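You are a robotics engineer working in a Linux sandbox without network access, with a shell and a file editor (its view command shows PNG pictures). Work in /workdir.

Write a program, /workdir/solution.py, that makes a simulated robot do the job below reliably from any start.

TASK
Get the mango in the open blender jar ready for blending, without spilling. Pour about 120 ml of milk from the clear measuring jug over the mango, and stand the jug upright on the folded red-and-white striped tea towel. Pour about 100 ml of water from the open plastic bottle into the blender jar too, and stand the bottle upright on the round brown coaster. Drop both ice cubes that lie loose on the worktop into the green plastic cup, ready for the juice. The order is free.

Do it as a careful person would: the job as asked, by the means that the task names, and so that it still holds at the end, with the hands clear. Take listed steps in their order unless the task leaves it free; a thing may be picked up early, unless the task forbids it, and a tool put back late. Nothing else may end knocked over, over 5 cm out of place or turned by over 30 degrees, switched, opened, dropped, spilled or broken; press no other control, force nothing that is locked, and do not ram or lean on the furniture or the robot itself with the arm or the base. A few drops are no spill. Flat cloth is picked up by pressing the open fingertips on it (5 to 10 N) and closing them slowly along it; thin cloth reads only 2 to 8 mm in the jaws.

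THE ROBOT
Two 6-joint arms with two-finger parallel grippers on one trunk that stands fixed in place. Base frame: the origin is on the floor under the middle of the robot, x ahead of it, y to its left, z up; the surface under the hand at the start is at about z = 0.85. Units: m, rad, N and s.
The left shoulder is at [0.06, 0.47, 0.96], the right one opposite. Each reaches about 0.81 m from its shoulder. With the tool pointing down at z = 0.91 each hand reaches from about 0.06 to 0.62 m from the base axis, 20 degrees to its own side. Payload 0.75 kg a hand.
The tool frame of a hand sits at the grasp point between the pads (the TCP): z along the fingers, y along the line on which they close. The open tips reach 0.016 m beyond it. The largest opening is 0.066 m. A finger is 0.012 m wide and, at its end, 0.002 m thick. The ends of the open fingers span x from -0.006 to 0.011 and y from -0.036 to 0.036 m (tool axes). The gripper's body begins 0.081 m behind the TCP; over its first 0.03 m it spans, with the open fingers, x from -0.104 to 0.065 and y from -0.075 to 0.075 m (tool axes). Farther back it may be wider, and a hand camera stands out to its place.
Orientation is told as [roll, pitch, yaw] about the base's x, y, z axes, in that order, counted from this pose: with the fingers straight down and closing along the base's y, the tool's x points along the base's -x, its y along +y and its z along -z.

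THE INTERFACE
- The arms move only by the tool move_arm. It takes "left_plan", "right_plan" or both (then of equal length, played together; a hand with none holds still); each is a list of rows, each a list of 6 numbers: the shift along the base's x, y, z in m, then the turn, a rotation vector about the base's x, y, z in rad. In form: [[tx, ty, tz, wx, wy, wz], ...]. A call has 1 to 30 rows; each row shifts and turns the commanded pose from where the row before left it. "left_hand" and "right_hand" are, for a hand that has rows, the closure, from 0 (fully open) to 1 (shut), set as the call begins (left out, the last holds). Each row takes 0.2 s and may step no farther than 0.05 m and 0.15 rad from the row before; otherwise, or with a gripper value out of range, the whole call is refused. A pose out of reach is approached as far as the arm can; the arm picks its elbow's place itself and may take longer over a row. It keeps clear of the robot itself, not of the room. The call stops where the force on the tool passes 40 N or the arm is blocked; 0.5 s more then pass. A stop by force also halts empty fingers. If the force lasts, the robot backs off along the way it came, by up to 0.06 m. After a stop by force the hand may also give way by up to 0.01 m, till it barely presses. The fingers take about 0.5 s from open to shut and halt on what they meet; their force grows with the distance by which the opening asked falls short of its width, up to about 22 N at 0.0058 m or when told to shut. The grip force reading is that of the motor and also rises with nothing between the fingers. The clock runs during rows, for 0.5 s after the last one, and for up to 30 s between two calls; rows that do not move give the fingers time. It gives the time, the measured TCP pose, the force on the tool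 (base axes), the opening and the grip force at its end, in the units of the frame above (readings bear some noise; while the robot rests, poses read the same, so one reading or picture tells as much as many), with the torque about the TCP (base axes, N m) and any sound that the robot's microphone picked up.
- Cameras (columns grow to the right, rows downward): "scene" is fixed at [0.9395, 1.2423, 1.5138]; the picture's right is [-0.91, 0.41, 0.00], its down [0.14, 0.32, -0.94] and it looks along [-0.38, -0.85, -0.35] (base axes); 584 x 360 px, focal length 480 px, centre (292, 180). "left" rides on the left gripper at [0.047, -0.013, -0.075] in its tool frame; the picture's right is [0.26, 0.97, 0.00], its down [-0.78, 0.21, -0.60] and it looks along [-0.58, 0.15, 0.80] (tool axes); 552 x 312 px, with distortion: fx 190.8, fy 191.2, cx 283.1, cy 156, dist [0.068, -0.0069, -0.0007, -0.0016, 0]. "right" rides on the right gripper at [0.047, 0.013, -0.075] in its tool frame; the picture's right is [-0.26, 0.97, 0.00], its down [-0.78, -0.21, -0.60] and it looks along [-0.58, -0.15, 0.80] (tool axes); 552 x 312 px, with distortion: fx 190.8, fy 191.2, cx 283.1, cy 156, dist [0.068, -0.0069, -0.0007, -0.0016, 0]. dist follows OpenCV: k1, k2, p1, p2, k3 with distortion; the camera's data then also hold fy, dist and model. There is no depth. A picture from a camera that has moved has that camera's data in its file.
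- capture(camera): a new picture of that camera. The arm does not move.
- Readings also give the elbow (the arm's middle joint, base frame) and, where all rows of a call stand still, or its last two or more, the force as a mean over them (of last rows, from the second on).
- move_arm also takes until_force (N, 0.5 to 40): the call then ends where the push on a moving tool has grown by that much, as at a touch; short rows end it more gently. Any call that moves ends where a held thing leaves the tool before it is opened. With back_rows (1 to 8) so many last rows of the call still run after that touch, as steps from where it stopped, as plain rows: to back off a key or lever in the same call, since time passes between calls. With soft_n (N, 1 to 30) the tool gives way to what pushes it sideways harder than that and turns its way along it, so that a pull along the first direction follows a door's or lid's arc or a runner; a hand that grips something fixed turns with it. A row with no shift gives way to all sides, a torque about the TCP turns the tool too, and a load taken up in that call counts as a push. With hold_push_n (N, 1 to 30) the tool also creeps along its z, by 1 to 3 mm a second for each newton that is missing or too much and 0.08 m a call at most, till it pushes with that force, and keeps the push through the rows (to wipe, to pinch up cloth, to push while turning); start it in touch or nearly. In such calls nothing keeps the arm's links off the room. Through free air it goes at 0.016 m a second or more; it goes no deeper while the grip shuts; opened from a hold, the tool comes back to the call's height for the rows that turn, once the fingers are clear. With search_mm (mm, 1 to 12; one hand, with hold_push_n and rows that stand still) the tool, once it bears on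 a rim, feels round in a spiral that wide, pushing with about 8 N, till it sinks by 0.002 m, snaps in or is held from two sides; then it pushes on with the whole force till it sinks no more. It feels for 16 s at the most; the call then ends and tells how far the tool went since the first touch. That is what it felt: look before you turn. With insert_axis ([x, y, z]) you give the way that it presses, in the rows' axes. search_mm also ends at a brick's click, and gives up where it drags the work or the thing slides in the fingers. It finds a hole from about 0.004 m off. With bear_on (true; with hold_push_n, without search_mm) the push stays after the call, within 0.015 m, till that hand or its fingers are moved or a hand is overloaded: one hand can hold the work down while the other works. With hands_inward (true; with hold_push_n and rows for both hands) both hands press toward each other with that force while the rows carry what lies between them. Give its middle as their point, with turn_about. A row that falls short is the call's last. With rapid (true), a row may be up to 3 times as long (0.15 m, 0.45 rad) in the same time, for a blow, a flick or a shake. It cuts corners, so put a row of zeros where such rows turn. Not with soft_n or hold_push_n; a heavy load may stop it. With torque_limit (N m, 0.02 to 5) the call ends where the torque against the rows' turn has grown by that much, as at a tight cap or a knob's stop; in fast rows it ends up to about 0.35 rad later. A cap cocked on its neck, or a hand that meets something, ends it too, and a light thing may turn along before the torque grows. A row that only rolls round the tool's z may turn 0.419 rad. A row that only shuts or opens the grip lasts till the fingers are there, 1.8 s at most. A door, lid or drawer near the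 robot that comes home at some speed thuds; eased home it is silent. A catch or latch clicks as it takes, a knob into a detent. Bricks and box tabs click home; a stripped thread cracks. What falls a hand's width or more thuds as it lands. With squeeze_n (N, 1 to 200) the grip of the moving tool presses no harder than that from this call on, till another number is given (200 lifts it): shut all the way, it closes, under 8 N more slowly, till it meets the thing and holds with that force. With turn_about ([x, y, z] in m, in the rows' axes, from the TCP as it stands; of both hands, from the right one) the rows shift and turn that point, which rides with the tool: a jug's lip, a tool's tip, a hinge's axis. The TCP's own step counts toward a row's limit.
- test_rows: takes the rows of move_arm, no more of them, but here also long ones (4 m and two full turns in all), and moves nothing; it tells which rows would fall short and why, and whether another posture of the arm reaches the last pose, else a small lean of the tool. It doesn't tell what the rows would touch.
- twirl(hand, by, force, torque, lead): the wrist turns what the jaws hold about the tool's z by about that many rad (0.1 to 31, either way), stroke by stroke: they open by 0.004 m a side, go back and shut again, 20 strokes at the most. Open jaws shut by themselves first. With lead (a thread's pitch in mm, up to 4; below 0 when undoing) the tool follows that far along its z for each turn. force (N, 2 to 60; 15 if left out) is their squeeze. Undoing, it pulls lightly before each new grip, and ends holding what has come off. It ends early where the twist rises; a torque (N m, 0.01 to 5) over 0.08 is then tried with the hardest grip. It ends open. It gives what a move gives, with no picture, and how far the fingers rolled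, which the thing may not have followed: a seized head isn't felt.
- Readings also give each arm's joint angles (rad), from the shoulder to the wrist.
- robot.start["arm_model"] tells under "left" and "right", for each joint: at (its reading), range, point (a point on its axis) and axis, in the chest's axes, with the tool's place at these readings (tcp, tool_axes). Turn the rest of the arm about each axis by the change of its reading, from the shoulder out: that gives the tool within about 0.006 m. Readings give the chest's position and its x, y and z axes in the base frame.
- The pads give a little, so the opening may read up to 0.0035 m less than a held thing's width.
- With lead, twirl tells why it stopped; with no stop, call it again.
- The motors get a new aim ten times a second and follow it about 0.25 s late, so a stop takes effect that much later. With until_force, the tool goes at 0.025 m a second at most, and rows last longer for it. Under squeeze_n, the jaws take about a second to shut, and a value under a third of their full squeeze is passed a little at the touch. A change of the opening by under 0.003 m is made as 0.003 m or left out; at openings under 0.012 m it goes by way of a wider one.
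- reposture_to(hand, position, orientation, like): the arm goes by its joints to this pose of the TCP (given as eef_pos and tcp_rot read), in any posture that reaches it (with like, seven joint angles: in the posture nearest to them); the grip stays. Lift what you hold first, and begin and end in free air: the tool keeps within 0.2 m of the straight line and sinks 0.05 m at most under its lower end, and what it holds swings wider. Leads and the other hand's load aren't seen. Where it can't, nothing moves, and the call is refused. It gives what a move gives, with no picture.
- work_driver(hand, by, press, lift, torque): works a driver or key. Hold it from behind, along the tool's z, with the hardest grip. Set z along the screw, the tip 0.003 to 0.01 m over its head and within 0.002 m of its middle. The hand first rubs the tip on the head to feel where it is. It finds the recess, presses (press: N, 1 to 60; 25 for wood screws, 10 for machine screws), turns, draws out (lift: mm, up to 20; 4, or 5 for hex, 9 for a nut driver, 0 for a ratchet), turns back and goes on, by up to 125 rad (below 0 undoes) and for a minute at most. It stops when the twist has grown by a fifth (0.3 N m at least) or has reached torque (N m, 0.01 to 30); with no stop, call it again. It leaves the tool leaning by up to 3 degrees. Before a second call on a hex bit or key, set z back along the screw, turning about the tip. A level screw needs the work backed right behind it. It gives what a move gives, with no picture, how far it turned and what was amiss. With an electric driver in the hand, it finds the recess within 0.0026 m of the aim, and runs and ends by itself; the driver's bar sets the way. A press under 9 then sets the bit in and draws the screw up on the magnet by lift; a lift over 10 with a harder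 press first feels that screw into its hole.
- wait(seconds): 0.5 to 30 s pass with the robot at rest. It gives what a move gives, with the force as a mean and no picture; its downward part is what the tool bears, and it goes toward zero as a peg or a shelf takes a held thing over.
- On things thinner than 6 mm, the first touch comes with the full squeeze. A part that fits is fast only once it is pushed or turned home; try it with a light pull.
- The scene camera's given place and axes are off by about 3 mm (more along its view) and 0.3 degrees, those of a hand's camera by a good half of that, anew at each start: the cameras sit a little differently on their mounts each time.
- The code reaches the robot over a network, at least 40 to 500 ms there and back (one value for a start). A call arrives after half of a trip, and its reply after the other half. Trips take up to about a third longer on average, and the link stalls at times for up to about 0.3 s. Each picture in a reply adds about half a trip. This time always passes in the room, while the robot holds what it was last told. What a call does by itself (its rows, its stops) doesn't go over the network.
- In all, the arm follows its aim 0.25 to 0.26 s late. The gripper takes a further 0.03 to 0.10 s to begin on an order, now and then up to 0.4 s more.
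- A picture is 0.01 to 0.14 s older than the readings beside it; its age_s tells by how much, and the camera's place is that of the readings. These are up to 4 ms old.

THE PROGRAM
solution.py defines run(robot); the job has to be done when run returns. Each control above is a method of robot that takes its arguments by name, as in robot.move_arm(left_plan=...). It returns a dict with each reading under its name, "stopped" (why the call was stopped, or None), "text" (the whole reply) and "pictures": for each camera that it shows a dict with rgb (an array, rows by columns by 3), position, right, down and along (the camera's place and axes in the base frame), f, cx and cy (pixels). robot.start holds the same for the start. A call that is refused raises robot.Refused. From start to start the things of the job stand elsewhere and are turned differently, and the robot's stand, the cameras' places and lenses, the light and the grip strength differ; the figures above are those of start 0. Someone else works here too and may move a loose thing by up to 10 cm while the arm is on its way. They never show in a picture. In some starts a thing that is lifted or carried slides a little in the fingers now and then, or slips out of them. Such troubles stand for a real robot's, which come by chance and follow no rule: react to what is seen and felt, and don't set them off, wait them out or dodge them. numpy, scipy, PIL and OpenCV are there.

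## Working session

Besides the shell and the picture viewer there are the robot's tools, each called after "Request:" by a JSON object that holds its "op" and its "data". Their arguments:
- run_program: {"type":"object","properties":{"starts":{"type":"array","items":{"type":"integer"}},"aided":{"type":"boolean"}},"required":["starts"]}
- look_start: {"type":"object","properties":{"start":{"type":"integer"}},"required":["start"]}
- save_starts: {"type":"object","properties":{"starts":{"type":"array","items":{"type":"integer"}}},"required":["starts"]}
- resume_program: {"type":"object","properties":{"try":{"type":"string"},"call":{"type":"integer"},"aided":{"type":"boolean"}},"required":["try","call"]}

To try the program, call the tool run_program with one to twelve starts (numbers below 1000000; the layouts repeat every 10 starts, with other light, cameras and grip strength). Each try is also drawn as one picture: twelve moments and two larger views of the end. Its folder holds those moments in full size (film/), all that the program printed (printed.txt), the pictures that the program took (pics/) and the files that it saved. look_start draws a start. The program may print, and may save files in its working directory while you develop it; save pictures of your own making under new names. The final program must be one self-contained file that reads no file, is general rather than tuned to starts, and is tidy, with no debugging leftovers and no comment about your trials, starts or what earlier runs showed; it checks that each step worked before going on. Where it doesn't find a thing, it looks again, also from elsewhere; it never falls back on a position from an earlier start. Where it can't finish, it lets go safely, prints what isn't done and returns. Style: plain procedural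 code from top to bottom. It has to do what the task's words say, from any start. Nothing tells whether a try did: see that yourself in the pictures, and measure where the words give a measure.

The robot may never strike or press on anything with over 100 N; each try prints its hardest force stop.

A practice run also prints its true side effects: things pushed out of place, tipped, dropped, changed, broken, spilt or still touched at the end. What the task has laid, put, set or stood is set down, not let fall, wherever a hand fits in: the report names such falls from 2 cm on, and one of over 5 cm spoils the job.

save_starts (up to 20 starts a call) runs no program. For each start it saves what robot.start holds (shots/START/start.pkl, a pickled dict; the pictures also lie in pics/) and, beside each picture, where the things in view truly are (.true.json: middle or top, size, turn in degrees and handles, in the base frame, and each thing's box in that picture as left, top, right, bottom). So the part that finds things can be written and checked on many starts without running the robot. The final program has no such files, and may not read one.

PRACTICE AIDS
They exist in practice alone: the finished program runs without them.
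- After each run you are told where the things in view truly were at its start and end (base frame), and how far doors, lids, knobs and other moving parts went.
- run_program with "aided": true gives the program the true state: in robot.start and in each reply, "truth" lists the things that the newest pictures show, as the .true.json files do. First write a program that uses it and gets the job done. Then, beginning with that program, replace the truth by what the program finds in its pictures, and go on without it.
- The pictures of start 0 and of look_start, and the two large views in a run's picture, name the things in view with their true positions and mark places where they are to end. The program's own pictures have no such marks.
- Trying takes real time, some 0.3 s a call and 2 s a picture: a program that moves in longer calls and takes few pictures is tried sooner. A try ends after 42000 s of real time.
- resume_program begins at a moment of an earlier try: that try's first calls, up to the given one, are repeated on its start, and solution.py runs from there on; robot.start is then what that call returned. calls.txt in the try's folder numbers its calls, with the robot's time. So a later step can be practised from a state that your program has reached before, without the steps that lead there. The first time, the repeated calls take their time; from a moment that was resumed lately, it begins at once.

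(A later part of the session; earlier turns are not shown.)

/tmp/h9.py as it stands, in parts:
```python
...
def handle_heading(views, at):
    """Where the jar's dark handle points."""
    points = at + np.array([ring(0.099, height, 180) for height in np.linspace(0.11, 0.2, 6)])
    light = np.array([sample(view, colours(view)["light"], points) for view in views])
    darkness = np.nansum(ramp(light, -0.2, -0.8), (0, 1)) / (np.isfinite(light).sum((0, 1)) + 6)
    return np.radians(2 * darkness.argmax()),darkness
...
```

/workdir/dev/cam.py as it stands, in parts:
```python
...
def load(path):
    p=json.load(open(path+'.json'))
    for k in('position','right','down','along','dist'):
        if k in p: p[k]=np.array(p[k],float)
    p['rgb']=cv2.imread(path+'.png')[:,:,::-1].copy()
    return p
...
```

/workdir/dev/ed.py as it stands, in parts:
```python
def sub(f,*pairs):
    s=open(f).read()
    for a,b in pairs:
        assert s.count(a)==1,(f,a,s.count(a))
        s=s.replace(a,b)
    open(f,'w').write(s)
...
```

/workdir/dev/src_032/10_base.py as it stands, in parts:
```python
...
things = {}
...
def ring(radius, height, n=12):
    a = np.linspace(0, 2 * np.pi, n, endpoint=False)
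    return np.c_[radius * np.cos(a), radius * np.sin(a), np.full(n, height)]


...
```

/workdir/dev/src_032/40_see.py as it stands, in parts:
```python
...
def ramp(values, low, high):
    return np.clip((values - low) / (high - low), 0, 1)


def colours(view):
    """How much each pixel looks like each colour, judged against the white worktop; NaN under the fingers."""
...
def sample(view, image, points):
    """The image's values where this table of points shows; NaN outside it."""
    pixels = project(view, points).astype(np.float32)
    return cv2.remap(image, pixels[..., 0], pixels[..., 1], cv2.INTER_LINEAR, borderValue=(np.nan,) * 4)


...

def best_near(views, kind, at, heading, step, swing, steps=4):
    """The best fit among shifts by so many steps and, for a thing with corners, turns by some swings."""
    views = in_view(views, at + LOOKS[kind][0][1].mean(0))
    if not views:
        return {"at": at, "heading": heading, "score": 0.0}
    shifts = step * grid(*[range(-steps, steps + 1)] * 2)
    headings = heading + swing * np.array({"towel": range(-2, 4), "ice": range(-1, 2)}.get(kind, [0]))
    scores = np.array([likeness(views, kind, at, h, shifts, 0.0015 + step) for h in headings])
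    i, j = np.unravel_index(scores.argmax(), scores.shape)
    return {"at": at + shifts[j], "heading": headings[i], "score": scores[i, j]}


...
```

```bash
cd /workdir/dev/src; cat 70_skills.py 90_main.py
```

```text
# ---------------------------------------------------------------- looking round

# Postures in which either hand's camera shows the worktop from all sides, from well above all that stands on it.
SURVEY = np.array([[0.40, -0.45, 1.74, -0.03, 1.94, -0.31], [0.01, 0.14, 1.12, 0.16, 2.11, -1.34],
                   [0.48, 0.15, 1.17, -0.26, 1.43, -0.08], [0.51, -0.21, 1.29, 0.20, 1.75, 0.76],
                   [1.27, -0.14, 1.53, -0.26, 1.92, 0.70], [0.85, 0.20, 1.07, 0.11, 1.65, -0.43],
                   [1.15, 0.14, 0.94, 0.11, 1.79, 0.67], [1.17, 0.45, 0.73, 0.15, 1.49, 0.85]])
# Corners of the crowded parts of the worktop, counted from the jar: both sides, behind it, and along the wall.
CROWDED = np.array([[[-0.25, -1, 0], [1, -0.45, 0.05]], [[-0.18, -1, 0], [-0.08, -0.38, 0.02]], [[0.02, -1, 0], [1, -0.42, 0.13]],
                    [[0.075, -0.01, 0], [1, 1, 0.16]], [[0.31, -1, 0], [1, 1, 0.3]]])
WORKTOP = np.array([0.47, 0, TABLE])


def go_home(robot, hand):
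    goal = arms[hand]["home"] + arms[hand]["error"][:6]
    if np.abs(true_joints(hand) - goal).max() > 0.1:
        travel(robot, hand, [{"path": [goal]}], "its rest")


def survey(robot):
    """Calibrates the arms and finds the things of the job, with a second round of pictures if one is missing."""
    views = [make_view(robot.start["pictures"][hand], hand) for hand in arms]
    names = ("jar", "cup", "coaster", "towel", "bottle", "jug")
    for offset in (0, [-0.12, 0, -0.05, 0, -0.1, 0.4]):
        for hand, arm in arms.items():
            for posture in SURVEY + offset:
                hop(robot, hand, posture + arm["error"][:6])
                views.append(look(robot, hand))
            hop(robot, hand, arm["home"] + arm["error"][:6])
        calibrate(views)
        things.clear()
        for name in names:
            fits = search(views, name, WORKTOP, (0.3, 0.6), 2)
            if fits and fits[0]["score"] > CONVINCING[name]:
                things[name] = fits[0]
        if len(things) == len(names):
            break
    if "jar" in things:
        things["jar"]["heading"] = -np.pi / 2
        keep_out[:] = things["jar"]["at"] + CROWDED
    if "jug" in things:
        things["jug"]["heading"] = spout_heading(views, things["jug"]["at"])[0]
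    for found in search(views, "ice", WORKTOP - [0.08, 0, 0], (0.2, 0.45), 8):
        if found["score"] > 0.6 * CONVINCING["ice"] and is_free("ice", found["at"]) and len(cubes()) < 2:
            note_cube(found)


def note_cube(found):
    things[next(name for name in map("ice cube {}".format, count(1)) if name not in things)] = found


def view_of(robot, hand, name, at=None, earlier=()):
    """Takes the hand to where it sees a thing well, or else a place where it may be, and gives the picture."""
    at = things[name]["at"] if at is None else at
    options = viewing_options(hand, kind_of(name), at, surroundings(hand, name), earlier)
    travel(robot, hand, choose(hand, options, surroundings(hand), OPEN, 0.035), f"a view of the {name}")
    return look(robot, hand)


def locate(robot, hand, name, with_spout=False):
    """Looks at a thing afresh, from more sides where one view leaves a doubt."""
    views, known = [], things[name]["at"]
    for _ in range(5):
        views.append(view_of(robot, hand, name, earlier=views))
        things[name]["at"] = known
        if recognise(views[-3:], name, with_spout):
            return
    raise Trouble(f"the {name} isn't found")


def finds_new_cube(robot, view, spot):
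    """Whether a view shows a loose cube near this spot that wasn't known; a second view has to bear it out."""
    for found in search([view], "ice", spot, (0.13, 0.13))[:2]:
        if found["score"] > CONVINCING["ice"]:
            found = fit([view_of(robot, view["hand"], "ice", found["at"], [view])], "ice", found["at"])
            if found["score"] > CONVINCING["ice"] and is_free("ice", found["at"]):
                note_cube(found)
                return True
    return False


def search_for_ice(robot):
    """Looks over the worktop from near by, part by part, till an ice cube shows."""
    for x, y in product((-0.16, 0), (0.1, 0.28, 0.46, -0.08, -0.26)):
        spot, hand = WORKTOP + [x, y, 0], "left" if y > 0 else "right"
        go_home(robot, OTHER[hand])
        with suppress(Trouble):
            if finds_new_cube(robot, view_of(robot, hand, "ice", spot), spot):
                return
    raise Trouble("no ice cube is found")


# ---------------------------------------------------------------- taking and putting down

def grasps(hand, name):
    return choose(hand, grasp_options(name), surroundings(hand, name), HOLDS[kind_of(name)][0], -0.004)


def has_slid(robot, hand):
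    """Whether a held bottle's label has left the place where the first look found it; its foot then hangs lower."""
    load, (p, R) = arms[hand]["load"], tool_pose(hand)
    if load["name"] == "bottle" and not load["slid"]:
        label = label_print(look(robot, hand), p + R @ load["foot"], R @ load["axes"])
        first = load.setdefault("label", label[10:-3, 4:-4])
        if cv2.matchTemplate(label, first, cv2.TM_CCOEFF_NORMED).max() < 0.55:
            load["slid"] = True
            load["foot"] -= 0.03 * load["axes"][:, 2]
            load["skin"][:, :3] -= 0.03 * load["axes"][:, 2]
    return load["slid"]


def check_hold(robot, hand):
    if has_slid(robot, hand):
        raise Trouble("the bottle slid in the fingers")


def close_on(robot, hand, name, poses):
    """Brings the fingers round a thing and shuts them; tells whether they hold it well, and backs out if not."""
    opening, squeeze, least, greatest = HOLDS[kind_of(name)]
    grip(robot, hand, opening, rows=1)
    if pass_through(robot, hand, poses[1:]):
        grip(robot, hand, 0, rows=6, squeeze_n=squeeze)
        if least < arms[hand]["width"] < greatest:
            return True
        grip(robot, hand, opening)
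    pass_through(robot, hand, poses[-2::-1])
    grip(robot, hand, OPEN)
    return False


def pick_up(robot, hand, name):
    """Finds a thing, checks from close by that it is still there, grasps it and lifts it a little."""
    for _ in range(4):
        go_home(robot, OTHER[hand])
        locate(robot, hand, name, with_spout=name == "jug")
        planned, way = things[name]["at"], travel(robot, hand, grasps(hand, name), f"the {name}")
        settle(robot, hand, way["poses"][0], 0.005)
        view = view_of(robot, OTHER[hand], name) if name == "jug" else look(robot, hand)
        if not is_in_place(view, name, refine=view["hand"] == hand):
            go_home(robot, OTHER[hand])
            for q in way["back"]:
                hop(robot, hand, q)
        elif close_on(robot, hand, name, [(p + things[name]["at"] - planned, R) for p, R in way["poses"]]):
            set_load(hand, name, things[name]["at"], rot_z(things[name]["heading"]))
            check_hold(robot, hand)
            p, R = tool_pose(hand)
            pass_through(robot, hand, [(p + 0.05 * UP, R)])
            return check_hold(robot, hand)
    raise Trouble(f"the {name} can't be grasped")


def lower_to_touch(robot, hand, pose):
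    """Lowers the load toward this pose in short steps, till something bears it.

    The arm also stands still while it takes up its joints' friction, so a halt counts only with a push beyond
    that of sinking freely.
    """
    move(robot, hand, (pose[0] + 0.04 * UP, pose[1]), 0.01)
    heights, sinking = [tool_pose(hand)[0][2]], []
    while heights[-1] > pose[0][2] - 0.05 and len(heights) < 45:
        push = note(robot.move_arm(**{hand + "_plan": [[0, 0, -0.004, 0, 0, 0], [0.0] * 6]}))[hand + "_force"][2]
        heights.append(tool_pose(hand)[0][2])
        if len(heights) > 3 and heights[-4] - heights[-1] > 0.0105:
            sinking.append(push)
        elif heights[-2] - heights[-1] < 0.002 and push > (np.median(sinking) + 4 if sinking else 14):
            return True
    return False


def set_down(robot, hand, way):
    """Stands the held thing below where it hovers, lets go and draws the hand away."""
    load = arms[hand]["load"]
    settle(robot, hand, way["poses"][0])
    if not lower_to_touch(robot, hand, way["poses"][1]):
        pass_through(robot, hand, way["poses"][:1])
        raise Trouble(f"nothing bears the {load['name']}")
    grip(robot, hand, HOLDS[kind_of(load["name"])][0])
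    p, R = tool_pose(hand)
    things[load["name"]].update(at=way["foot"], heading=heading_of(R @ load["axes"][:, 0]))
    arms[hand]["load"] = None
    for point, _ in way["poses"][2:]:
        move(robot, hand, (point + p - way["poses"][1][0], R), 0.012)
    grip(robot, hand, OPEN)


def stand_on(robot, hand, mat):
    """Stands the held vessel on the middle of a mat, which the other hand watches."""
    watcher, load = OTHER[hand], arms[hand]["load"]
    for _ in range(4):
        go_home(robot, watcher)
        has_slid(robot, hand)
        options = standing_options(load, things[mat]["at"] + HEIGHT[mat] * UP)
        way = travel(robot, hand, choose(hand, options, surroundings(hand), load["width"]), f"the {mat}")
        if is_in_place(view_of(robot, watcher, mat), mat, refine=False):
            return set_down(robot, hand, way)
        locate(robot, watcher, mat)
    raise Trouble(f"the {mat} doesn't stay in its place")


def put_back(robot, hand):
    """Stands what the hand holds on the worktop, as near as can be to where it was taken from."""
    load = arms[hand]["load"]
    go_home(robot, OTHER[hand])
    options = [dict(option, cost=20 * np.linalg.norm(shift))
               for shift in grid([0, 0.05], [-0.05, 0, 0.05])
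               for option in standing_options(load, things[load["name"]]["at"] + shift)]
    set_down(robot, hand, travel(robot, hand, choose(hand, options, surroundings(hand), load["width"]), "a free place"))


def drop_in_cup(robot, hand):
    """Lets the held cube go in the cup's mouth."""
    load = arms[hand]["load"]
    for _ in range(4):
        go_home(robot, OTHER[hand])
        planned = things["cup"]["at"]
        way = travel(robot, hand, choose(hand, dropping_options(load), surroundings(hand, "cup"), load["width"]), "the cup")
        if is_in_place(look(robot, hand), "cup"):
            poses = [(p + things["cup"]["at"] - planned, R) for p, R in way["poses"]]
            pass_through(robot, hand, poses[1:])
            arms[hand]["load"] = None
            del things[load["name"]]
            grip(robot, hand, load["width"] + 0.011)
            pass_through(robot, hand, poses[-2::-1])
            return grip(robot, hand, OPEN)
        locate(robot, OTHER[hand], "cup")
    raise Trouble("the cup doesn't stay in its place")


# ---------------------------------------------------------------- pouring

# For each vessel, in degrees: a tilt at which nothing runs yet, the steepest, the longest step; and the ml per degree.
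TILTS = {"bottle": (68, 102, 2.0, 22), "jug": (46, 88, 3.5, 13)}


def get_ready_to_pour(robot, hand):
    """Brings the vessel above the jar and the other hand to where it sees the level; gives the way to pour."""
    watcher, load = OTHER[hand], arms[hand]["load"]
    for _ in range(3):
        go_home(robot, watcher)
        for way in choose(hand, pouring_options(load), surroundings(hand), load["width"]):
            room = surroundings(watcher)
            room["balls"] = np.vstack([arm_balls(hand, q, load["width"])[0] for q in way["path"][::2]])
            places = choose(watcher, watching_options(watcher, room), room, OPEN, 0.02)
            if places and find_route(hand, way["path"][0]):
                break
        else:
            raise Trouble(f"there is no room to pour from the {load['name']}")
        travel(robot, hand, [way], "the jar")
        if is_in_place(view_of(robot, watcher, "jar"), "jar", refine=False):
            travel(robot, watcher, places, "a view of the level")
            if is_in_place(look(robot, watcher), "jar"):
                check_hold(robot, hand)
                return way
        locate(robot, watcher, "jar")
    raise Trouble("the jar doesn't stay in its place")


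def tip(robot, hand, way, start, end, pace, rest=1):
    """Tips the vessel from one tilt to another, by about pace degrees a row."""
    tilts = np.radians(start + (end - start) * eased(int(abs(end - start) / pace) + 2))
    if not follow(robot, hand, [pouring_pose(arms[hand]["load"], way["heading"], way["twist"], t) for t in tilts], rest):
        raise Trouble(f"the {hand} arm met something")


def pour(robot, job, others):
    """Pours what is still missing of the job's amount and keeps count; others is what the other jobs have added."""
    hand, watcher = job["hand"], OTHER[job["hand"]]
    way = get_ready_to_pour(robot, hand)
    tilt, steepest, longest, ml_per_degree = TILTS[job["vessel"]]
    height = jar_level(look(robot, watcher))
    bias = np.clip(height - np.interp(others + job["poured"], *JAR_SCALE.T[::-1]), -0.006, 0.006)
    zero = np.interp(height - bias, *JAR_SCALE.T) - job["poured"]

    def measure():
        job["poured"] = float(np.interp(jar_level(look(robot, watcher)) - bias, *JAR_SCALE.T) - zero)

    now = 10
    try:
        while job["poured"] < job["amount"] - 6 and tilt < steepest:
            tip(robot, hand, way, now, tilt, 2.2)
            now, then = tilt, 0.0
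            check_hold(robot, hand)
            while tilt < steepest:
                before = job["poured"]
                measure()
                rate, then = max(job["poured"] - before, 0) / (arms[hand]["time"] - then), arms[hand]["time"]
                if job["poured"] + 1.8 * rate > job["amount"]:
                    break
                tilt += np.clip(0.55 * (job["amount"] + 8 - job["poured"] - 4 * rate) / ml_per_degree, 0, longest)
                tip(robot, hand, way, now, tilt, 0.7, rest=3)
                now = tilt
            tip(robot, hand, way, now, tilt - 9, 3, rest=8)
            now = tilt - 9
            measure()
    finally:
        if arms[hand]["load"]:
            tip(robot, hand, way, now, 10, 2.5)
    measure()
    job["tipped fully"] = tilt >= steepest


# ---------------------------------------------------------------- the job

def need(*names):
    for name in names:
        if name not in things:
            raise Trouble(f"the {name} isn't found")


def is_poured(job):
    return job["poured"] > job["amount"] - 8


def serve(robot, job, others):
    """Pours from one vessel, stands it on its mat and checks how it stands."""
    hand, vessel, mat = job["hand"], job["vessel"], job["mat"]
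    need(vessel, mat, "jar")
    to_pour = not (is_poured(job) or job["tipped fully"])
    if to_pour and arms[hand]["load"] and arms[hand]["load"]["slid"]:
        put_back(robot, hand)
    if not arms[hand]["load"]:
        pick_up(robot, hand, vessel)
    if to_pour:
        pour(robot, job, others)
    stand_on(robot, hand, mat)
    go_home(robot, OTHER[hand])
    locate(robot, hand, vessel)
    if np.linalg.norm((things[vessel]["at"] - things[mat]["at"])[:2]) > FOOT[mat] - FOOT[vessel]:
        raise Trouble(f"the {vessel} stands off the middle of the {mat}")
    job["stood"] = True


def ice_effort(hand, name):
    """How hard it is for this hand to take a cube and to reach the cup."""
    load = {"foot": np.zeros(3), "axes": np.eye(3)}
    ways = grasps(hand, name), choose(hand, dropping_options(load), surroundings(hand, "cup"), OPEN)
    return sum(options[0]["cost"] if options else 99 for options in ways)


def fetch_ice(robot, loose):
    """Takes one of so many loose cubes to the cup, and checks that it hasn't landed beside it."""
    need("cup")
    hand = next((hand for hand in arms if arms[hand]["load"]), None)
    if hand is None:
        if not cubes():
            search_for_ice(robot)
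        hand, name = min(product(arms, cubes()), key=lambda pair: ice_effort(*pair))
        go_home(robot, OTHER[hand])
        locate(robot, hand, "cup")
        try:
            pick_up(robot, hand, name)
        except Trouble:
            del things[name]
            raise
    drop_in_cup(robot, hand)
    with suppress(Trouble):
        finds_new_cube(robot, view_of(robot, hand, "cup"), things["cup"]["at"])
    if len(cubes()) >= loose:
        raise Trouble("the ice cube missed the cup")


def persist(robot, step, *arguments):
    """Tries a step up to six times and tells whether it worked; either way it leaves the hands empty if it can."""
    for _ in range(6):
        try:
            step(robot, *arguments)
            return True
        except (Trouble, robot.Refused) as trouble:
            print(f"Trouble: {trouble}.")
            for hand, arm in arms.items():
                if not arm["load"]:
                    grip(robot, hand, OPEN)
    for hand, arm in arms.items():
        if arm["load"]:
            with suppress(Trouble):
                put_back(robot, hand)
    return False


def run(robot):
    for hand in arms:
        set_up_arm(robot.start, hand)
    jobs = [{"liquid": "water", "amount": 100, "vessel": "bottle", "mat": "coaster", "hand": "left"},
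            {"liquid": "milk", "amount": 120, "vessel": "jug", "mat": "towel", "hand": "right"}]
    undone, in_jar = [], 0.0
    persist(robot, survey)
    for job in jobs:
        job.update({"poured": 0.0, "tipped fully": False, "stood": False})
        persist(robot, serve, job, in_jar)
        in_jar += job["poured"]
        print(f"Poured {job['poured']:.0f} ml of {job['liquid']}.")
        if not is_poured(job):
            undone.append(f"pouring {job['amount']} ml of {job['liquid']}")
        if not job["stood"]:
            undone.append(f"standing the {job['vessel']} on the {job['mat']}")
    loose = 2
    for _ in range(2):
        loose -= persist(robot, fetch_ice, loose)
    if loose:
        undone.append(f"dropping {loose} of the ice cubes into the cup")
    for hand in arms:
        persist(robot, go_home, hand)
    print("Not done: " + "; ".join(undone) + "." if undone else "Done.")
```

```bash
cd /workdir/dev; cat devlog.py lib.py t_survey.py ed.py anom.sh; cat /tmp/h9.py; ls ../runs | tail -30
```

```text
# ================================================================ DEV LOGGING
import pickle as _pk, copy as _cp, traceback as _tb, time as _tm
_REC, _TXT, _ST = [], [], {"n": 0, "t": 0, "truth": [], "known": {}}
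_NAMES = {'jug': 'measuring jug', 'jar': 'blender jar', 'towel': 'folded tea towel', 'bottle': 'water bottle', 'coaster': 'coaster', 'cup': 'plastic cup', 'ice': 'ice cube'}
def _say(*a): _TXT.append("%3d %6.1f " % (_ST["n"], _ST["t"]) + " ".join(str(x) for x in a))
def _foot(t, k):
    a = np.radians(t['yaw']); at = np.array([*t['centre'][:2], t['foot_top_z'][0]])
    if k == 'jug': a += np.pi; at = at + .0145 * level(a)
    if k == 'jar': at = at - .026 * level(a)
    return at, a
def _err(name, at=None, heading=None):
    k = kind_of(name); T = [_foot(t, k) for t in _ST["truth"] if t['name'] == _NAMES[k]]
    if not T or (at is None and name not in things): return "[no truth]"
    if at is None: at, heading = things[name]["at"], things[name]["heading"]
    p, a = min(T, key=lambda t: np.linalg.norm(t[0][:2] - at[:2])); m = {"jug": 1, "ice": 4, "towel": 4}.get(k)
    return "[err %.0f %.0f%s]" % (*(at - p)[:2] * 1000, " %.0fdeg" % (np.degrees(wrap(m * (heading - a))) / m) if m else "")
class _Proxy:
    def __init__(s, r): s._r, s.start, s.Refused = r, r.start, r.Refused
    def __getattr__(s, name):
        def call(**k):
            _ST["n"] += 1
            try: r = getattr(s._r, name)(**k)
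            except s.Refused as e:
                _say("REFUSED", name, str(e)[:150]); raise
            _ST["t"] = r.get("time_s", _ST["t"])
            if r.get("truth") is not None:
                _ST["truth"] = r["truth"]
                for t in r["truth"]:
                    if t['name'] == 'ice cube' and not any(kind_of(n) == 'ice' for n in held()):
                        K = _ST.setdefault("ice", [])
                        if all(np.linalg.norm(np.subtract(c, t['centre'])) > .003 for c in K):
                            K.append(t['centre']); _say("TRUE ICE", t['centre'], t['yaw'])
                    if t['name'] in ('ice cube', 'mango piece', 'drinking glass', 'mango'): continue
                    old = _ST["known"].get(t['name']); _ST["known"][t['name']] = t
                    if old and not any(_NAMES[kind_of(n)] == t['name'] for n in held()) and np.linalg.norm(np.subtract(old['centre'], t['centre'])) > .004:
                        _say("TRUE MOVE", t['name'], old['centre'], old['yaw'], '->', t['centre'], t['yaw'], t['tilt'])
            if r.get("stopped"): _say("STOPPED", name, r["stopped"])
            for key in r:
                if "sound" in key or "hear" in key: _say("SOUND", r[key])
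            _REC.append({"n": _ST["n"], "call": name, "args": k, "reply": {a: b for a, b in r.items() if a != "pictures"},
                         "load": {h: arms[h].get("load") and {a: _cp.deepcopy(b) for a, b in arms[h]["load"].items() if a != "skin"} for h in arms}})
            return r
        return call
def _wrap(name, after):
    f = globals()[name]
    def g(*a, **k):
        t0 = _tm.process_time()
        try: r = f(*a, **k)
        except Trouble as e:
            _say("TROUBLE in", name, e); raise
        after(r, _tm.process_time() - t0, *a, **k); return r
    globals()[name] = g
def _looked(v, dt, robot, hand):
    v["n"] = _ST["n"]
    _REC[-1].update(view={a: b for a, b in v.items() if a not in ("colours",)}, things=_cp.deepcopy(things))
def _fitted(r, dt, views, kind, at): _ST.setdefault("fits", []).append("%.2f%s" % (r["score"], _err(kind, r["at"], r["heading"]) if kind != "jug" else _err(kind, r["at"], 0).split(" ")[0] + " " + " ".join(_err(kind, r["at"], 0).split(" ")[1:3]) + "]"))
def _fits(): return " ".join(_ST.pop("fits", []))
_wrap("look", _looked); _wrap("fit", _fitted)
_wrap("calibrate", lambda r, dt, v: _say("calibrated cpu %.1f" % dt, len(r[0]), "points", *[np.degrees(arms[h]["error"][:6]).round(1) for h in arms]))
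_wrap("survey", lambda r, dt, robot: (_fits(), _say("surveyed cpu %.1f" % dt, *["\n      %s %s %.2f %s" % (n, t["at"][:2].round(3), t["score"], _serr(n)) for n, t in things.items()])))
def _serr(n):
    keep = _ST["truth"]; _ST["truth"] = [t for r in _REC for t in r["reply"].get("truth") or []]
    e = _err(n); _ST["truth"] = keep; return e
_wrap("is_in_place", lambda r, dt, v, n, *a, **k: _say("in place?", n, r, _fits()))
_wrap("recognise", lambda r, dt, v, n, *a: _say("recognise", n, len(v), r, _err(n), "of", _fits()))
_wrap("spout_heading", lambda r, dt, v, at: _say("spout %.0f clear %.2f" % (np.degrees(r[0]), r[1])))
def _tilt():
    return [("%.1f" % np.degrees(np.arccos((tool_pose(h)[1] @ arms[h]["load"]["axes"])[2, 2])), [t["tilt"] for t in _ST["truth"] if t["name"] == _NAMES[kind_of(arms[h]["load"]["name"])]]) for h in arms if arms[h]["load"]]
_wrap("jar_level", lambda r, dt, v: _say("level %.1f" % (r * 1000), _tilt()))
_wrap("travel", lambda r, dt, robot, h, o, p: _say(h, "->", p, "cost %.2f gap %.3f" % (r.get("cost", 0), r.get("gap", 0)), r["path"][0].round(1), "cpu %.1f" % dt))
_wrap("grip", lambda r, dt, robot, h, w, **k: _say("grip", h, w, "->", r[h + "_grip_width"], r[h + "_grip_force"]))
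_wrap("lower_to_touch", lambda r, dt, robot, h, pose: _say("touch", r, "%.1f mm above plan" % (1000 * (tool_pose(h)[0][2] - pose[0][2])), _tilt(), _trueslide()))
def _trueslide():
    for h in arms:
        L = arms[h]["load"]
        for t in _ST["truth"]:
            if L and t["name"] == _NAMES[kind_of(L["name"])]:
                p, R = tool_pose(h); A = R @ L["axes"]
                return ((t["centre"] - (p + R @ L["foot"] + 0.106 * A[:, 2])) @ A * 1000).round()
def _labelled(r, dt, v, f, a):
    first = arms[v["hand"]]["load"].get("label"); _REC[-1].update(held=(f, a))
    _say("label match", first is not None and "%.2f" % cv2.matchTemplate(r, first, cv2.TM_CCOEFF_NORMED).max(), "true", _trueslide())
_wrap("label_print", _labelled)
_run = run
def run(robot):
    try: _run(_Proxy(robot))
    except Exception:
        _say(_tb.format_exc()); print(_tb.format_exc()[-600:])
    _say("end cpu %.0f" % _tm.process_time())
    open("log.txt", "w").write("\n".join(_TXT) + "\n")
    _pk.dump({"rec": _REC, "arms": arms, "things": things, "keep_out": keep_out}, open("log.pkl", "wb"))
import glob,pickle,sys,time
sys.path.insert(0,"/workdir/dev")
for f in sorted(glob.glob('/workdir/dev/src/*.py')): exec(compile(open(f).read(),f,'exec'))
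from tools_sheet import sheet
np.set_printoptions(suppress=True,linewidth=200,precision=4)
def load_survey(path):
    D=pickle.load(open(path,'rb'))
    for h in arms: arms[h].clear(); set_up_arm(D['start'],h)
    views=[];T={}
    for l in D['log']:
        arms[l['h']]['q']=read_joints(l['r'],l['h']);views.append(make_view(l['pic'],l['h']))
        for t in l['truth'] or []: T[(t['name'],tuple(t['centre']))]=t
    return D,views,list(T.values())
def truth(T,n): return [t for t in T if t['name']==n]
def ortho(v,o,a,b,ra,rb,mm=4,grid=10):
    s=np.arange(ra[0],ra[1],1/mm);t=np.arange(rb[1],rb[0],-1/mm)
    P=np.array(o)+s[None,:,None]*.001*np.array(a)+t[:,None,None]*.001*np.array(b)
    u=project(v,P).astype(np.float32);im=cv2.remap(v['rgb'],u[...,0],u[...,1],cv2.INTER_CUBIC).copy()
    if grid:
      for x in range(-300,300,grid):
        for y in range(-300,300,grid):
            if ra[0]<=x<ra[1] and rb[0]<y<=rb[1]:
                c=(int((x-ra[0])*mm),int((rb[1]-y)*mm));cv2.circle(im,c,2 if x%50==0 and y%50==0 else 1,(255,0,255),-1)
                if x==(ra[0]//grid+1)*grid and y%20==0: cv2.putText(im,str(y),c,0,.4,(200,0,0))
                if y==(rb[0]//grid+1)*grid and x%20==0: cv2.putText(im,str(x),c,0,.4,(200,0,0))
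    return im
def unwrap(v,c,rad,zs,angs):
    """rows: heights zs (top first), columns: angles from the direction toward the camera"""
    a0=np.arctan2(*(v['t']-c)[[1,0]]);A=a0+np.radians(angs)[None];Z=np.asarray(zs)[:,None];r=rad(Z)
    P=np.stack([c[0]+r*np.cos(A),c[1]+r*np.sin(A),c[2]+Z+0*A],-1)
    u=project(v,P).astype(np.float32);return cv2.remap(v['rgb'],u[...,0],u[...,1],cv2.INTER_CUBIC)
def load_run(path):
    D=pickle.load(open(path+'/log.pkl','rb'));arms.update(D['arms']);keep_out[:]=D['keep_out']
    V={r['n']:r for r in D['rec'] if 'view' in r}
    return D,V
def draw(view,kind=None,at=None,heading=0,zoom=2):
    im=cv2.resize(view['rgb'],None,fx=zoom,fy=zoom,interpolation=cv2.INTER_CUBIC)
    if kind:
        for c,body,top in LOOKS[kind]:
            P,_=outline(view['t'],at+body@rot_z(heading).T)
            for p,u in zip(P,project(view,P)):
                cv2.circle(im,tuple(int(x) for x in (u+.5)*zoom),1,(255,0,255) if p[2]<at[2]+top else (0,255,255),-1)
    return im
def save(ims,path,cols=2):
    h,w=ims[0].shape[:2];ims=[cv2.resize(i,(w,h)) for i in ims]+[np.zeros_like(ims[0])]*(-len(ims)%cols)
    cv2.imwrite(path,np.vstack([np.hstack(ims[k:k+cols]) for k in range(0,len(ims),cols)])[...,::-1])
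_N={'jug': 'measuring jug', 'jar': 'blender jar', 'towel': 'folded tea towel', 'bottle': 'water bottle', 'coaster': 'coaster', 'cup': 'plastic cup', 'ice': 'ice cube'}
def feet(T,k):
    out=[]
    for t in T or []:
        if t['name']==_N[k]:
            a=np.radians(t['yaw']);at=np.array([*t['centre'][:2],t['foot_top_z'][0]])
            if k=='jug': a+=np.pi;at=at+.0145*level(a)
            if k=='jar': at=at-.026*level(a)
            out.append((at,a))
    return out

def at_height(view, pixels, z):
    rays = undistort(view, pixels) @ view["R"].T
    return view["t"] + rays * ((z - view["t"][2]) / np.minimum(rays[:, 2], -1e-3))[:, None]
"""survey detection on logged surveys: t_survey.py 'runglob' [kinds]"""
exec(open('/workdir/dev/lib.py').read())
from multiprocessing import Pool
L=pickle.load(open('/workdir/dev/layouts.pkl','rb'))[1]
kinds=sys.argv[2:] or ["jar", "cup", "coaster", "towel", "bottle", "jug","ice"]
def job(key):
    D,V=load_run(key);V=[r['view'] for r in V.values()][:16];T=L[int(key.split('start')[1])%10]
    for v in V: v['R'],v['t']=camera_pose(v['hand'],v['q'],arms[v['hand']]['error'])
    things.clear();keep_out[:]=[];o='%-12s'%key.split('/')[-1]
    for k in ["jar", "cup", "coaster", "towel", "bottle", "jug","ice"]:
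        tr=feet(T,k);t0=time.process_time()
        if k not in kinds:
            if k!='ice': things[k]=dict(at=np.r_[tr[0][0][:2],TABLE],heading=0)
            continue
        if k=='ice': keep_out[:]=things['jar']['at']+CROWDED
        F=search(V,k,WORKTOP-[.08,0,0],(.2,.45),8) if k=='ice' else search(V,k,WORKTOP,(.3,.6),2)
        o+=' %s(%.0fs)'%(k[:3],time.process_time()-t0);shown=[]
        for f in F:
            if any(np.linalg.norm(f['at']-p)<.015 for p in shown) or len(shown)>3: continue
            shown.append(f['at']);e=min(np.linalg.norm((f['at']-t[0])[:2]) for t in tr)
            o+=' %.2f'%f['score']+('[%.0f]'%(e*1000) if e<.025 else 'X%s'%((f['at']-things.get('jar',f)['at'])[:2].round(2) if f['score']>.2 else ''))
        if F and k!='ice': things[k]=F[0]
    return o
if __name__=='__main__':
    with Pool(2) as p:
        for o in p.imap(job,[f[:-8] for f in sorted(glob.glob('/workdir/runs/'+sys.argv[1]+'/log.pkl'))]): print(o,flush=True)
def sub(f,*pairs):
    s=open(f).read()
    for a,b in pairs:
        assert s.count(a)==1,(f,a,s.count(a))
        s=s.replace(a,b)
    open(f,'w').write(s)
def cut(f,a,b,new):
    s=open(f).read();i=s.index(a);j=s.index(b,i) if b else len(s)
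    open(f,'w').write(s[:i]+new+s[j:])
#!/bin/bash
# anom.sh runprefix : unusual lines in the logs
for d in /workdir/runs/$1*; do echo "== $(basename $d) $(tail -1 $d/log.txt)"; grep -E "TROUBLE|REFUSED|STOPPED|TRUE MOVE|SOUND|place\? .* False|recognise .* False|touch False|Traceback" $d/log.txt | cut -c1-${2:-150}; grep -E "grip (left|right) 0 " $d/log.txt | awk '{printf "%s:%s ", $1, $7}'; echo; grep "TRUE ICE" $d/log.txt | awk '{printf "%s:%s%s%s ", $1,$5,$6,$7}'; echo; done
exec(open('/workdir/dev/lib.py').read())
def handle_heading(views, at):
    """Where the jar's dark handle points."""
    points = at + np.array([ring(0.099, height, 180) for height in np.linspace(0.11, 0.2, 6)])
    light = np.array([sample(view, colours(view)["light"], points) for view in views])
    darkness = np.nansum(ramp(light, -0.2, -0.8), (0, 1)) / (np.isfinite(light).sum((0, 1)) + 6)
    return np.radians(2 * darkness.argmax()),darkness
for key in sorted(glob.glob('/workdir/runs/0[23][012]*/log.pkl')):
    D,V=load_run(key[:-8]);at=list(V.values())[16]['things']['jar']['at'];V=[r['view'] for r in V.values()][:16]
    for v in V: v['R'],v['t']=camera_pose(v['hand'],v['q'],arms[v['hand']]['error'])
    h,d=handle_heading(V,at);print(key[-10:-8],'%.0f %.2f %.2f'%(np.degrees(h),d.max(),np.roll(d,-d.argmax())[10:-10].max()),end=' | ')
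023_start32
024_start32
025_start32
026_start32
027_start32
028_start32
029_start32
030_start32
031_start40
031_start41
031_start42
031_start43
031_start44
031_start45
031_start46
031_start47
031_start48
031_start49
032_start11
032_start32
032_start40
032_start41
032_start43
032_start48
032_start49
033_start20
033_start22
033_start23
033_start25
033_start27
```

```bash
cd /workdir/dev; cp -r src src_pre034; cat > /tmp/e1.py <<'EOF'
exec(open('/workdir/dev/ed.py').read())
S='/workdir/dev/src/'
sub(S+'40_see.py',('''def best_near(''','''def handle_heading(views, at):
    """Where the jar's dark handle points."""
    points = at + np.array([ring(0.099, height, 180) for height in np.linspace(0.11, 0.2, 6)])
    light = np.array([sample(view, colours(view)["light"], points) for view in views])
    darkness = np.nansum(ramp(light, -0.2, -0.8), (0, 1)) / (np.isfinite(light).sum((0, 1)) + 6)
    return np.radians(2 * darkness.argmax())


def best_near('''))
sub(S+'70_skills.py',('''things["jar"]["heading"] = -np.pi / 2''','''things["jar"]["heading"] = handle_heading(views, things["jar"]["at"])'''))
EOF
python3 /tmp/e1.py; cat fake.py; cat probe_hold.py; ls ../runs/032_start40; cat ../runs/032_start40/printed.txt; grep -E "level|grip|touch" ../runs/032_start40/log.txt
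```

```text
"""Offline planning check: fake robot + fake perception. usage: fake.py first last  (>=10: random layouts)"""
import sys,pickle,time,numpy as np,glob,types,io,contextlib
def layout(s,S):
    T=pickle.load(open('/workdir/dev/layouts.pkl','rb'))[1][s%10];exec(open('/workdir/dev/devcal_extra.py').read().split('def show')[0],S.__dict__)
    th=S.from_truth(T)
    for k,t in enumerate(S.ice_truth(T)): th[f'ice cube {k+1}']=t
    if s>=10:
        r=np.random.default_rng(s);jar=th['jar']['at']
        box=dict(jug=(-.2,-.12,-.3,-.2),cup=(-.22,-.12,-.09,.0),bottle=(-.2,-.02,.12,.3),coaster=(-.15,-.05,.26,.42),towel=(.05,.16,-.29,-.22));box['ice cube 1']=box['ice cube 2']=(-.24,-.05,-.07,.2)
        rad=dict(jug=.06,cup=.036,bottle=.032,coaster=.05,towel=.1,jar=.062,ice=.016)
        while True:
            for k,b in box.items(): th[k]=dict(at=jar+[r.uniform(b[0],b[1]),r.uniform(b[2],b[3]),0],heading=r.uniform(-3.14,3.14))
            P=[(t['at'],rad[k.split()[0]],k) for k,t in th.items()]+[(th['jug']['at']-.085*S.level(th['jug']['heading']),.02,'jug'),(jar+[0,-.09,0],.02,'jar')]
            if all(np.linalg.norm(a[0]-b[0])>a[1]+b[1]+.02 for a in P for b in P if a[2]!=b[2]): break
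    return th
def trial(s,verbose=False):
    S=types.ModuleType('s')
    for f in sorted(glob.glob('/workdir/dev/src/*.py')): exec(compile(open(f).read(),f,'exec'),S.__dict__)
    th=layout(s,S)
    class Fake:
        class Refused(Exception):pass
        def __init__(s_):
            s_.start=pickle.load(open(f'/workdir/shots/{s%10}/start.pkl','rb'));s_.r=dict(s_.start);s_.q={h:S.read_joints(s_.r,h) for h in S.arms};s_.rows=s_.hops=s_.pics=0;s_.cmd={}
        def move_arm(s_,**k):
            for h in S.arms:
                p,R=S.forward(h,s_.q[h])[:2]
                if h+'_hand' in k:
                    p_=min((n for n in S.things if n.split()[0] in S.HOLDS),key=lambda n:np.linalg.norm(S.things[n]['at']+(.08 if 'ice' not in n else 0)*S.UP-(.0965*S.level(S.things[n]['heading']) if n=='jug' else 0)-p))
                    s_.r[h+'_grip_width']=max(.066*(1-k[h+'_hand']),dict(jug=.009,bottle=.054).get(p_,.022))
                pl=k.get(h+'_plan',[]);assert len(pl)<=30
                for row in pl:
                    assert np.linalg.norm(row[:3])<=.05 and np.linalg.norm(row[3:])<=.15,row
                    L=S.arms[h]['load']
                    if L and len(pl)==2 and row[2]==-.004:
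                        down=(p+R@L['foot'])[2]<.862;s_.r[h+'_force']=[0,0,20. if down else 3.]
                        if down: continue
                    p=p+row[:3];R=S.turn(row[3:])@R;s_.q[h]=S.inverse(h,p,R,s_.q[h]);s_.rows+=1
                s_.r[h+'_joint angles']=np.insert(s_.q[h],2,0)
            s_.r['stopped']=None;s_.r['time_s']+=1;return dict(s_.r)
        def reposture_to(s_,hand,position,orientation,like):
            s_.q[hand]=np.delete(like,2);s_.r[hand+'_joint angles']=like;s_.hops+=1;return dict(s_.r,stopped=None)
        def wait(s_,seconds): return dict(s_.r)
    f=Fake();peak={}
    def look(robot,h):
        f.pics+=1;f.r['time_s']+=1;R,t=S.camera_pose(h,S.arms[h]['q'],S.arms[h]['error']);return dict(R=R,t=t,time=f.r['time_s'],hand=h)
    def content(v):
        h=S.OTHER[v['hand']];L=S.arms[h]['load'];t=np.degrees(np.arccos((S.tool_pose(h)[1]@L['axes'])[2,2]));peak[h]=max(peak.get(h,0),(t-85)*22 if h=='left' else (t-67)*12);return np.interp(sum(peak.values()),*S.JAR_SCALE.T[::-1])
    def survey(robot):
        S.things.update({k:dict(t) for k,t in th.items()});S.keep_out[:]=th['jar']['at']+S.CROWDED
    S.look,S.jar_level,S.survey=look,content,survey;S.is_in_place=S.recognise=lambda *a,**k:True;S.finds_new_cube=lambda *a:False;S.has_slid=lambda *a:False
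    tv=S.travel
    def travel(robot,h,options,purpose):
        n=f.hops;o=tv(robot,h,options,purpose)
        if verbose: sys.stderr.write('  %s -> %s hops %d cost %.2f gap %.3f q %s\n'%(h,purpose,f.hops-n,o.get('cost',0),o.get('gap',0),o['path'][0].round(1)))
        return o
    S.travel=travel
    fo=S.follow
    def follow(robot,h,poses,*a,**k):
        if verbose and S.joint_path(h,poses,S.true_joints(h)) is None:
            import traceback;q=S.true_joints(h);P=[q]
            for p in poses:
                n=S.inverse(h,*p,P[-1])
                if n is None:break
                P.append(n)
            sys.stderr.write('FOLLOW FAILS %s %d/%d\n%s\n'%([x.name for x in traceback.extract_stack()][-5:],len(P)-1,len(poses),np.array(P).round(2)[[0,len(P)//2,-2,-1]]))
        return fo(robot,h,poses,*a,**k)
    S.follow=follow
    t0=time.time();o=io.StringIO()
    with contextlib.redirect_stdout(o):
        try: S.run(f)
        except Exception as e:
            import traceback;print('CRASH',repr(e),[(x.name,x.lineno) for x in traceback.extract_tb(e.__traceback__)][1:])
    msgs=list(dict.fromkeys(l for l in o.getvalue().splitlines() if not l.startswith(('{','Poured','Done'))))
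    j=th['jug'];return f"{s} jug {(j['at']-th['jar']['at'])[:2].round(2)} handle {np.degrees(S.wrap(j['heading']+np.pi)):.0f} hops {f.hops} pics {f.pics} t {time.time()-t0:.0f} {msgs or ''}",bool(msgs)
if __name__=='__main__':
    a=int(sys.argv[1])
    if len(sys.argv)==2: print(trial(a,True)[0])
    else:
        from multiprocessing import Pool
        with Pool(2) as P: R=P.map(trial,range(a,int(sys.argv[2])),1)
        for l,bad in R:
            if bad or len(R)<=10:print(l)
        print(sum(b for _,b in R),'of',len(R),'had trouble')
import pickle
def run(robot):
    out = {h: robot.capture(camera=h) for h in ("left", "right")}
    pickle.dump({"start": {k: v for k, v in robot.start.items() if k != "pictures"}, "cap": out}, open("probe.pkl", "wb"))
calls.txt
film
film.png
log.pkl
log.txt
pics
printed.txt
solution.py
Trouble: the bottle slid in the fingers.
Poured 99 ml of water.
Poured 119 ml of milk.
Done.
 39   68.2 grip left 0.066 -> 0.0659 0.0
 46   81.3 grip left 0 -> 0.0534 32.7
 52   88.5 grip right 0.066 -> 0.0659 0.0
 74  113.6 touch True -4.7 mm above plan [('3.6', [3])] [-11.   5.   9.]
 75  115.1 grip left 0.066 -> 0.0659 0.0
 78  124.2 grip left 0.066 -> 0.0659 0.1
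 83  129.6 grip left 0.066 -> 0.0659 0.1
 87  139.3 grip left 0 -> 0.0526 32.7
 98  153.0 right -> a view of the level cost 2.43 gap 0.025 [ 1.   0.2  1.6 -0.1  0.6  0.2] cpu 0.0
101  153.0 level 114.3 [('10.4', [10])]
104  160.5 level 114.1 [('67.6', [67])]
106  163.1 level 114.1 [('69.5', [69])]
108  165.4 level 114.1 [('72.5', [72])]
110  167.7 level 114.2 [('73.5', [73])]
112  170.0 level 114.2 [('75.8', [75])]
114  172.4 level 114.1 [('78.0', [78])]
116  174.7 level 114.1 [('79.7', [79])]
118  177.0 level 114.0 [('82.0', [82])]
120  179.4 level 115.2 [('84.3', [84])]
122  181.8 level 121.4 [('86.0', [86])]
124  183.7 level 126.6 [('86.8', [86])]
126  185.6 level 129.2 [('86.9', [86])]
128  187.5 level 130.7 [('86.9', [87])]
130  189.5 level 131.8 [('87.0', [87])]
132  191.4 level 132.5 [('86.8', [86])]
134  195.0 level 132.7 [('78.8', [78])]
136  201.9 level 132.6 [('11.1', [11])]
160  230.8 touch True 2.0 mm above plan [('1.1', [1])] [-6.  7. -1.]
161  232.5 grip left 0.066 -> 0.0659 0.1
164  241.6 grip left 0.066 -> 0.0659 0.1
177  259.5 grip right 0.038 -> 0.0378 0.1
180  265.1 grip right 0 -> 0.0094 32.8
193  281.7 left -> a view of the level cost 1.89 gap 0.038 [ 0.3  0.2  1.8  1.   1.  -1.6] cpu 0.0
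195  281.7 level 135.1 [('10.6', [17])]
197  286.8 level 135.1 [('45.5', [52])]
199  289.7 level 135.1 [('49.8', [56])]
201  292.6 level 135.0 [('52.5', [58])]
203  295.6 level 135.2 [('56.4', [62])]
205  298.5 level 135.1 [('60.3', [66])]
207  301.5 level 136.8 [('63.2', [68])]
209  304.4 level 142.0 [('67.3', [72])]
211  306.7 level 145.2 [('68.3', [73])]
213  308.9 level 147.4 [('69.3', [74])]
215  310.8 level 148.7 [('69.9', [74])]
217  312.7 level 149.4 [('70.5', [75])]
219  314.9 level 150.2 [('71.3', [75])]
221  316.8 level 151.3 [('71.9', [76])]
223  318.8 level 152.0 [('72.2', [76])]
225  322.3 level 152.2 [('63.5', [67])]
227  328.1 level 152.2 [('10.4', [14])]
254  361.0 touch True 6.9 mm above plan [('3.1', [0])] [-20.  -4. -41.]
255  362.7 grip right 0.038 -> 0.0382 0.1
257  367.3 grip right 0.066 -> 0.0659 0.1
271  389.2 grip left 0.046 -> 0.046 0.1
278  400.9 grip left 0 -> 0.0222 8.4
289  416.4 grip left 0.0332 -> 0.0335 0.1
296  426.6 grip left 0.066 -> 0.0659 0.0
305  437.7 grip left 0.046 -> 0.048 0.0
309  446.2 grip left 0 -> 0.0222 9.5
318  459.9 grip left 0.0332 -> 0.0335 0.0
323  467.7 grip left 0.066 -> 0.0659 0.0
```

```bash
cd /workdir; ls shots | head -30; python3 - <<'EOF'
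import json,glob
f=sorted(glob.glob('/workdir/shots/*/pics/*scene*.true.json'))
print(len(f))
if f:
    for t in json.load(open(f[0])): print(t)
EOF
ls start0 start0/pics
```

```text
0
1
10
11
12
13
14
15
16
17
18
19
2
3
4
5
6
7
8
9
20
time_s
things
start0:
pics

start0/pics:
000_left.json
000_left.png
000_right.json
000_right.png
000_scene.json
000_scene.png
```

```bash
cd /workdir; python3 - <<'EOF'
import json,glob
f=sorted(glob.glob('/workdir/shots/*/pics/*scene*.true.json'))
for t in json.load(open(f[0]))['things']: print(t)
EOF
grep -h "level" runs/032_start4*/log.txt | grep -v "view of" | awk '{print $4}' | head -0
for d in runs/03[12]*; do echo -n "$d: "; grep "level " $d/log.txt | grep -v "view of" | awk 'NR==1{printf "%s ", $4} {l=$4} END{print l}'; done; ls runs/032_start40/pics | head -80 | tr '\n' ' '
```

```text
{'name': 'measuring jug', 'centre': [0.304, -0.139, 0.922], 'size': [0.173, 0.12, 0.145], 'yaw': 98.0, 'tilt': 0, 'foot_top_z': [0.85, 0.995], 'handles': [[0.293, -0.059, 0.93]], 'box': [277, 158, 314, 210]}
{'name': 'blender jar', 'centre': [0.48, 0.076, 0.966], 'size': [0.176, 0.124, 0.232], 'yaw': -90.0, 'tilt': 0, 'foot_top_z': [0.85, 1.082], 'handles': [[0.48, -0.005, 1.0]], 'box': [252, 161, 299, 254]}
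{'name': 'folded tea towel', 'centre': [0.611, -0.185, 0.858], 'size': [0.158, 0.164, 0.017], 'yaw': 92.0, 'tilt': 0, 'foot_top_z': [0.849, 0.867], 'box': [177, 201, 237, 223]}
{'name': 'water bottle', 'centre': [0.462, 0.243, 0.956], 'size': [0.064, 0.064, 0.213], 'yaw': 5.0, 'tilt': 0, 'foot_top_z': [0.85, 1.063], 'box': [291, 192, 316, 273]}
{'name': 'coaster', 'centre': [0.423, 0.491, 0.853], 'size': [0.1, 0.1, 0.006], 'yaw': 80.0, 'tilt': 0, 'foot_top_z': [0.85, 0.856], 'box': [344, 302, 389, 332]}
{'name': 'plastic cup', 'centre': [0.305, 0.044, 0.9], 'size': [0.074, 0.072, 0.1], 'yaw': 18.0, 'tilt': 0, 'foot_top_z': [0.85, 0.95], 'box': [310, 193, 334, 231]}
{'name': 'ice cube', 'centre': [0.285, 0.258, 0.861], 'size': [0.023, 0.023, 0.022], 'yaw': 46.0, 'tilt': 0, 'foot_top_z': [0.85, 0.872]}
{'name': 'tea strainer', 'centre': [0.35, -0.4, 0.874], 'size': [0.184, 0.065, 0.047], 'yaw': -90.0, 'tilt': 0, 'foot_top_z': [0.85, 0.897], 'handles': [[0.35, -0.36, 0.864]], 'box': [245, 164, 269, 191]}
{'name': 'drinking glass', 'centre': [0.55, -0.5, 0.912], 'size': [0.068, 0.066, 0.125], 'yaw': -30.0, 'tilt': 0, 'foot_top_z': [0.85, 0.975], 'box': [190, 148, 208, 184]}
{'name': 'drinking glass', 'centre': [0.54, -0.37, 0.912], 'size': [0.068, 0.066, 0.125], 'yaw': -50.0, 'tilt': 0, 'foot_top_z': [0.85, 0.975], 'box': [201, 157, 221, 196]}
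{'name': 'spoon', 'centre': [0.29, 0.8, 0.859], 'size': [0.189, 0.039, 0.018], 'yaw': -90.0, 'tilt': 0, 'foot_top_z': [0.85, 0.868], 'handles': [[0.29, 0.826, 0.858]], 'box': [482, 356, 497, 360]}
{'name': 'mango', 'centre': [0.618, 0.448, 0.883], 'size': [0.106, 0.072, 0.058], 'yaw': -28.0, 'tilt': 0, 'foot_top_z': [0.854, 0.912], 'box': [251, 301, 303, 330]}
{'name': 'mango piece', 'centre': [0.485, 0.12, 0.989], 'size': [0.078, 0.046, 0.032], 'yaw': -16.0, 'tilt': 11, 'foot_top_z': [0.965, 1.013], 'box': [262, 196, 292, 212]}
{'name': 'mango piece', 'centre': [0.456, 0.115, 0.952], 'size': [0.073, 0.043, 0.032], 'yaw': -101.0, 'tilt': 38, 'foot_top_z': [0.918, 0.987], 'box': [279, 209, 293, 216]}
runs/031_start40: 113.4 132.1
runs/031_start41: 110.5 153.1
runs/031_start42: 112.4 150.2
runs/031_start43: 110.9 132.9
runs/031_start44: 113.6 148.4
runs/031_start45: 113.1 150.2
runs/031_start46: 112.2 150.6
runs/031_start47: 112.0 149.9
runs/031_start48: 108.9 128.2
runs/031_start49: 117.7 136.7
runs/032_start11: 110.9 151.5
runs/032_start32: 113.3 149.7
runs/032_start40: 114.3 152.2
runs/032_start41: 113.3 151.1
runs/032_start43: 110.9 147.5
runs/032_start48: 110.8 147.7
runs/032_start49: 114.9 149.6
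000_left.json 000_left.png 000_right.json 000_right.png 000_scene.json 000_scene.png 002_left.json 002_left.png 004_left.json 004_left.png 007_left.json 007_left.png 009_left.json 009_left.png 011_left.json 011_left.png 014_left.json 014_left.png 016_left.json 016_left.png 018_left.json 018_left.png 022_right.json 022_right.png 024_right.json 024_right.png 027_right.json 027_right.png 029_right.json 029_right.png 031_right.json 031_right.png 034_right.json 034_right.png 036_right.json 036_right.png 038_right.json 038_right.png 043_left.json 043_left.png 045_left.json 045_left.png 056_left.json 056_left.png 061_left.json 061_left.png 097_left.json 097_left.png 099_left.json 099_left.png 106_left.json 106_left.png 112_left.json 112_left.png 116_right.json 116_right.png 119_right.json 119_right.png 120_left.json 120_left.png 121_right.json 121_right.png 123_left.json 123_left.png 124_right.json 124_right.png 127_right.json 127_right.png 129_right.json 129_right.png 131_right.json 131_right.png 133_right.json 133_right.png 136_right.json 136_right.png 138_right.json 138_right.png 140_right.json 140_right.png 
```

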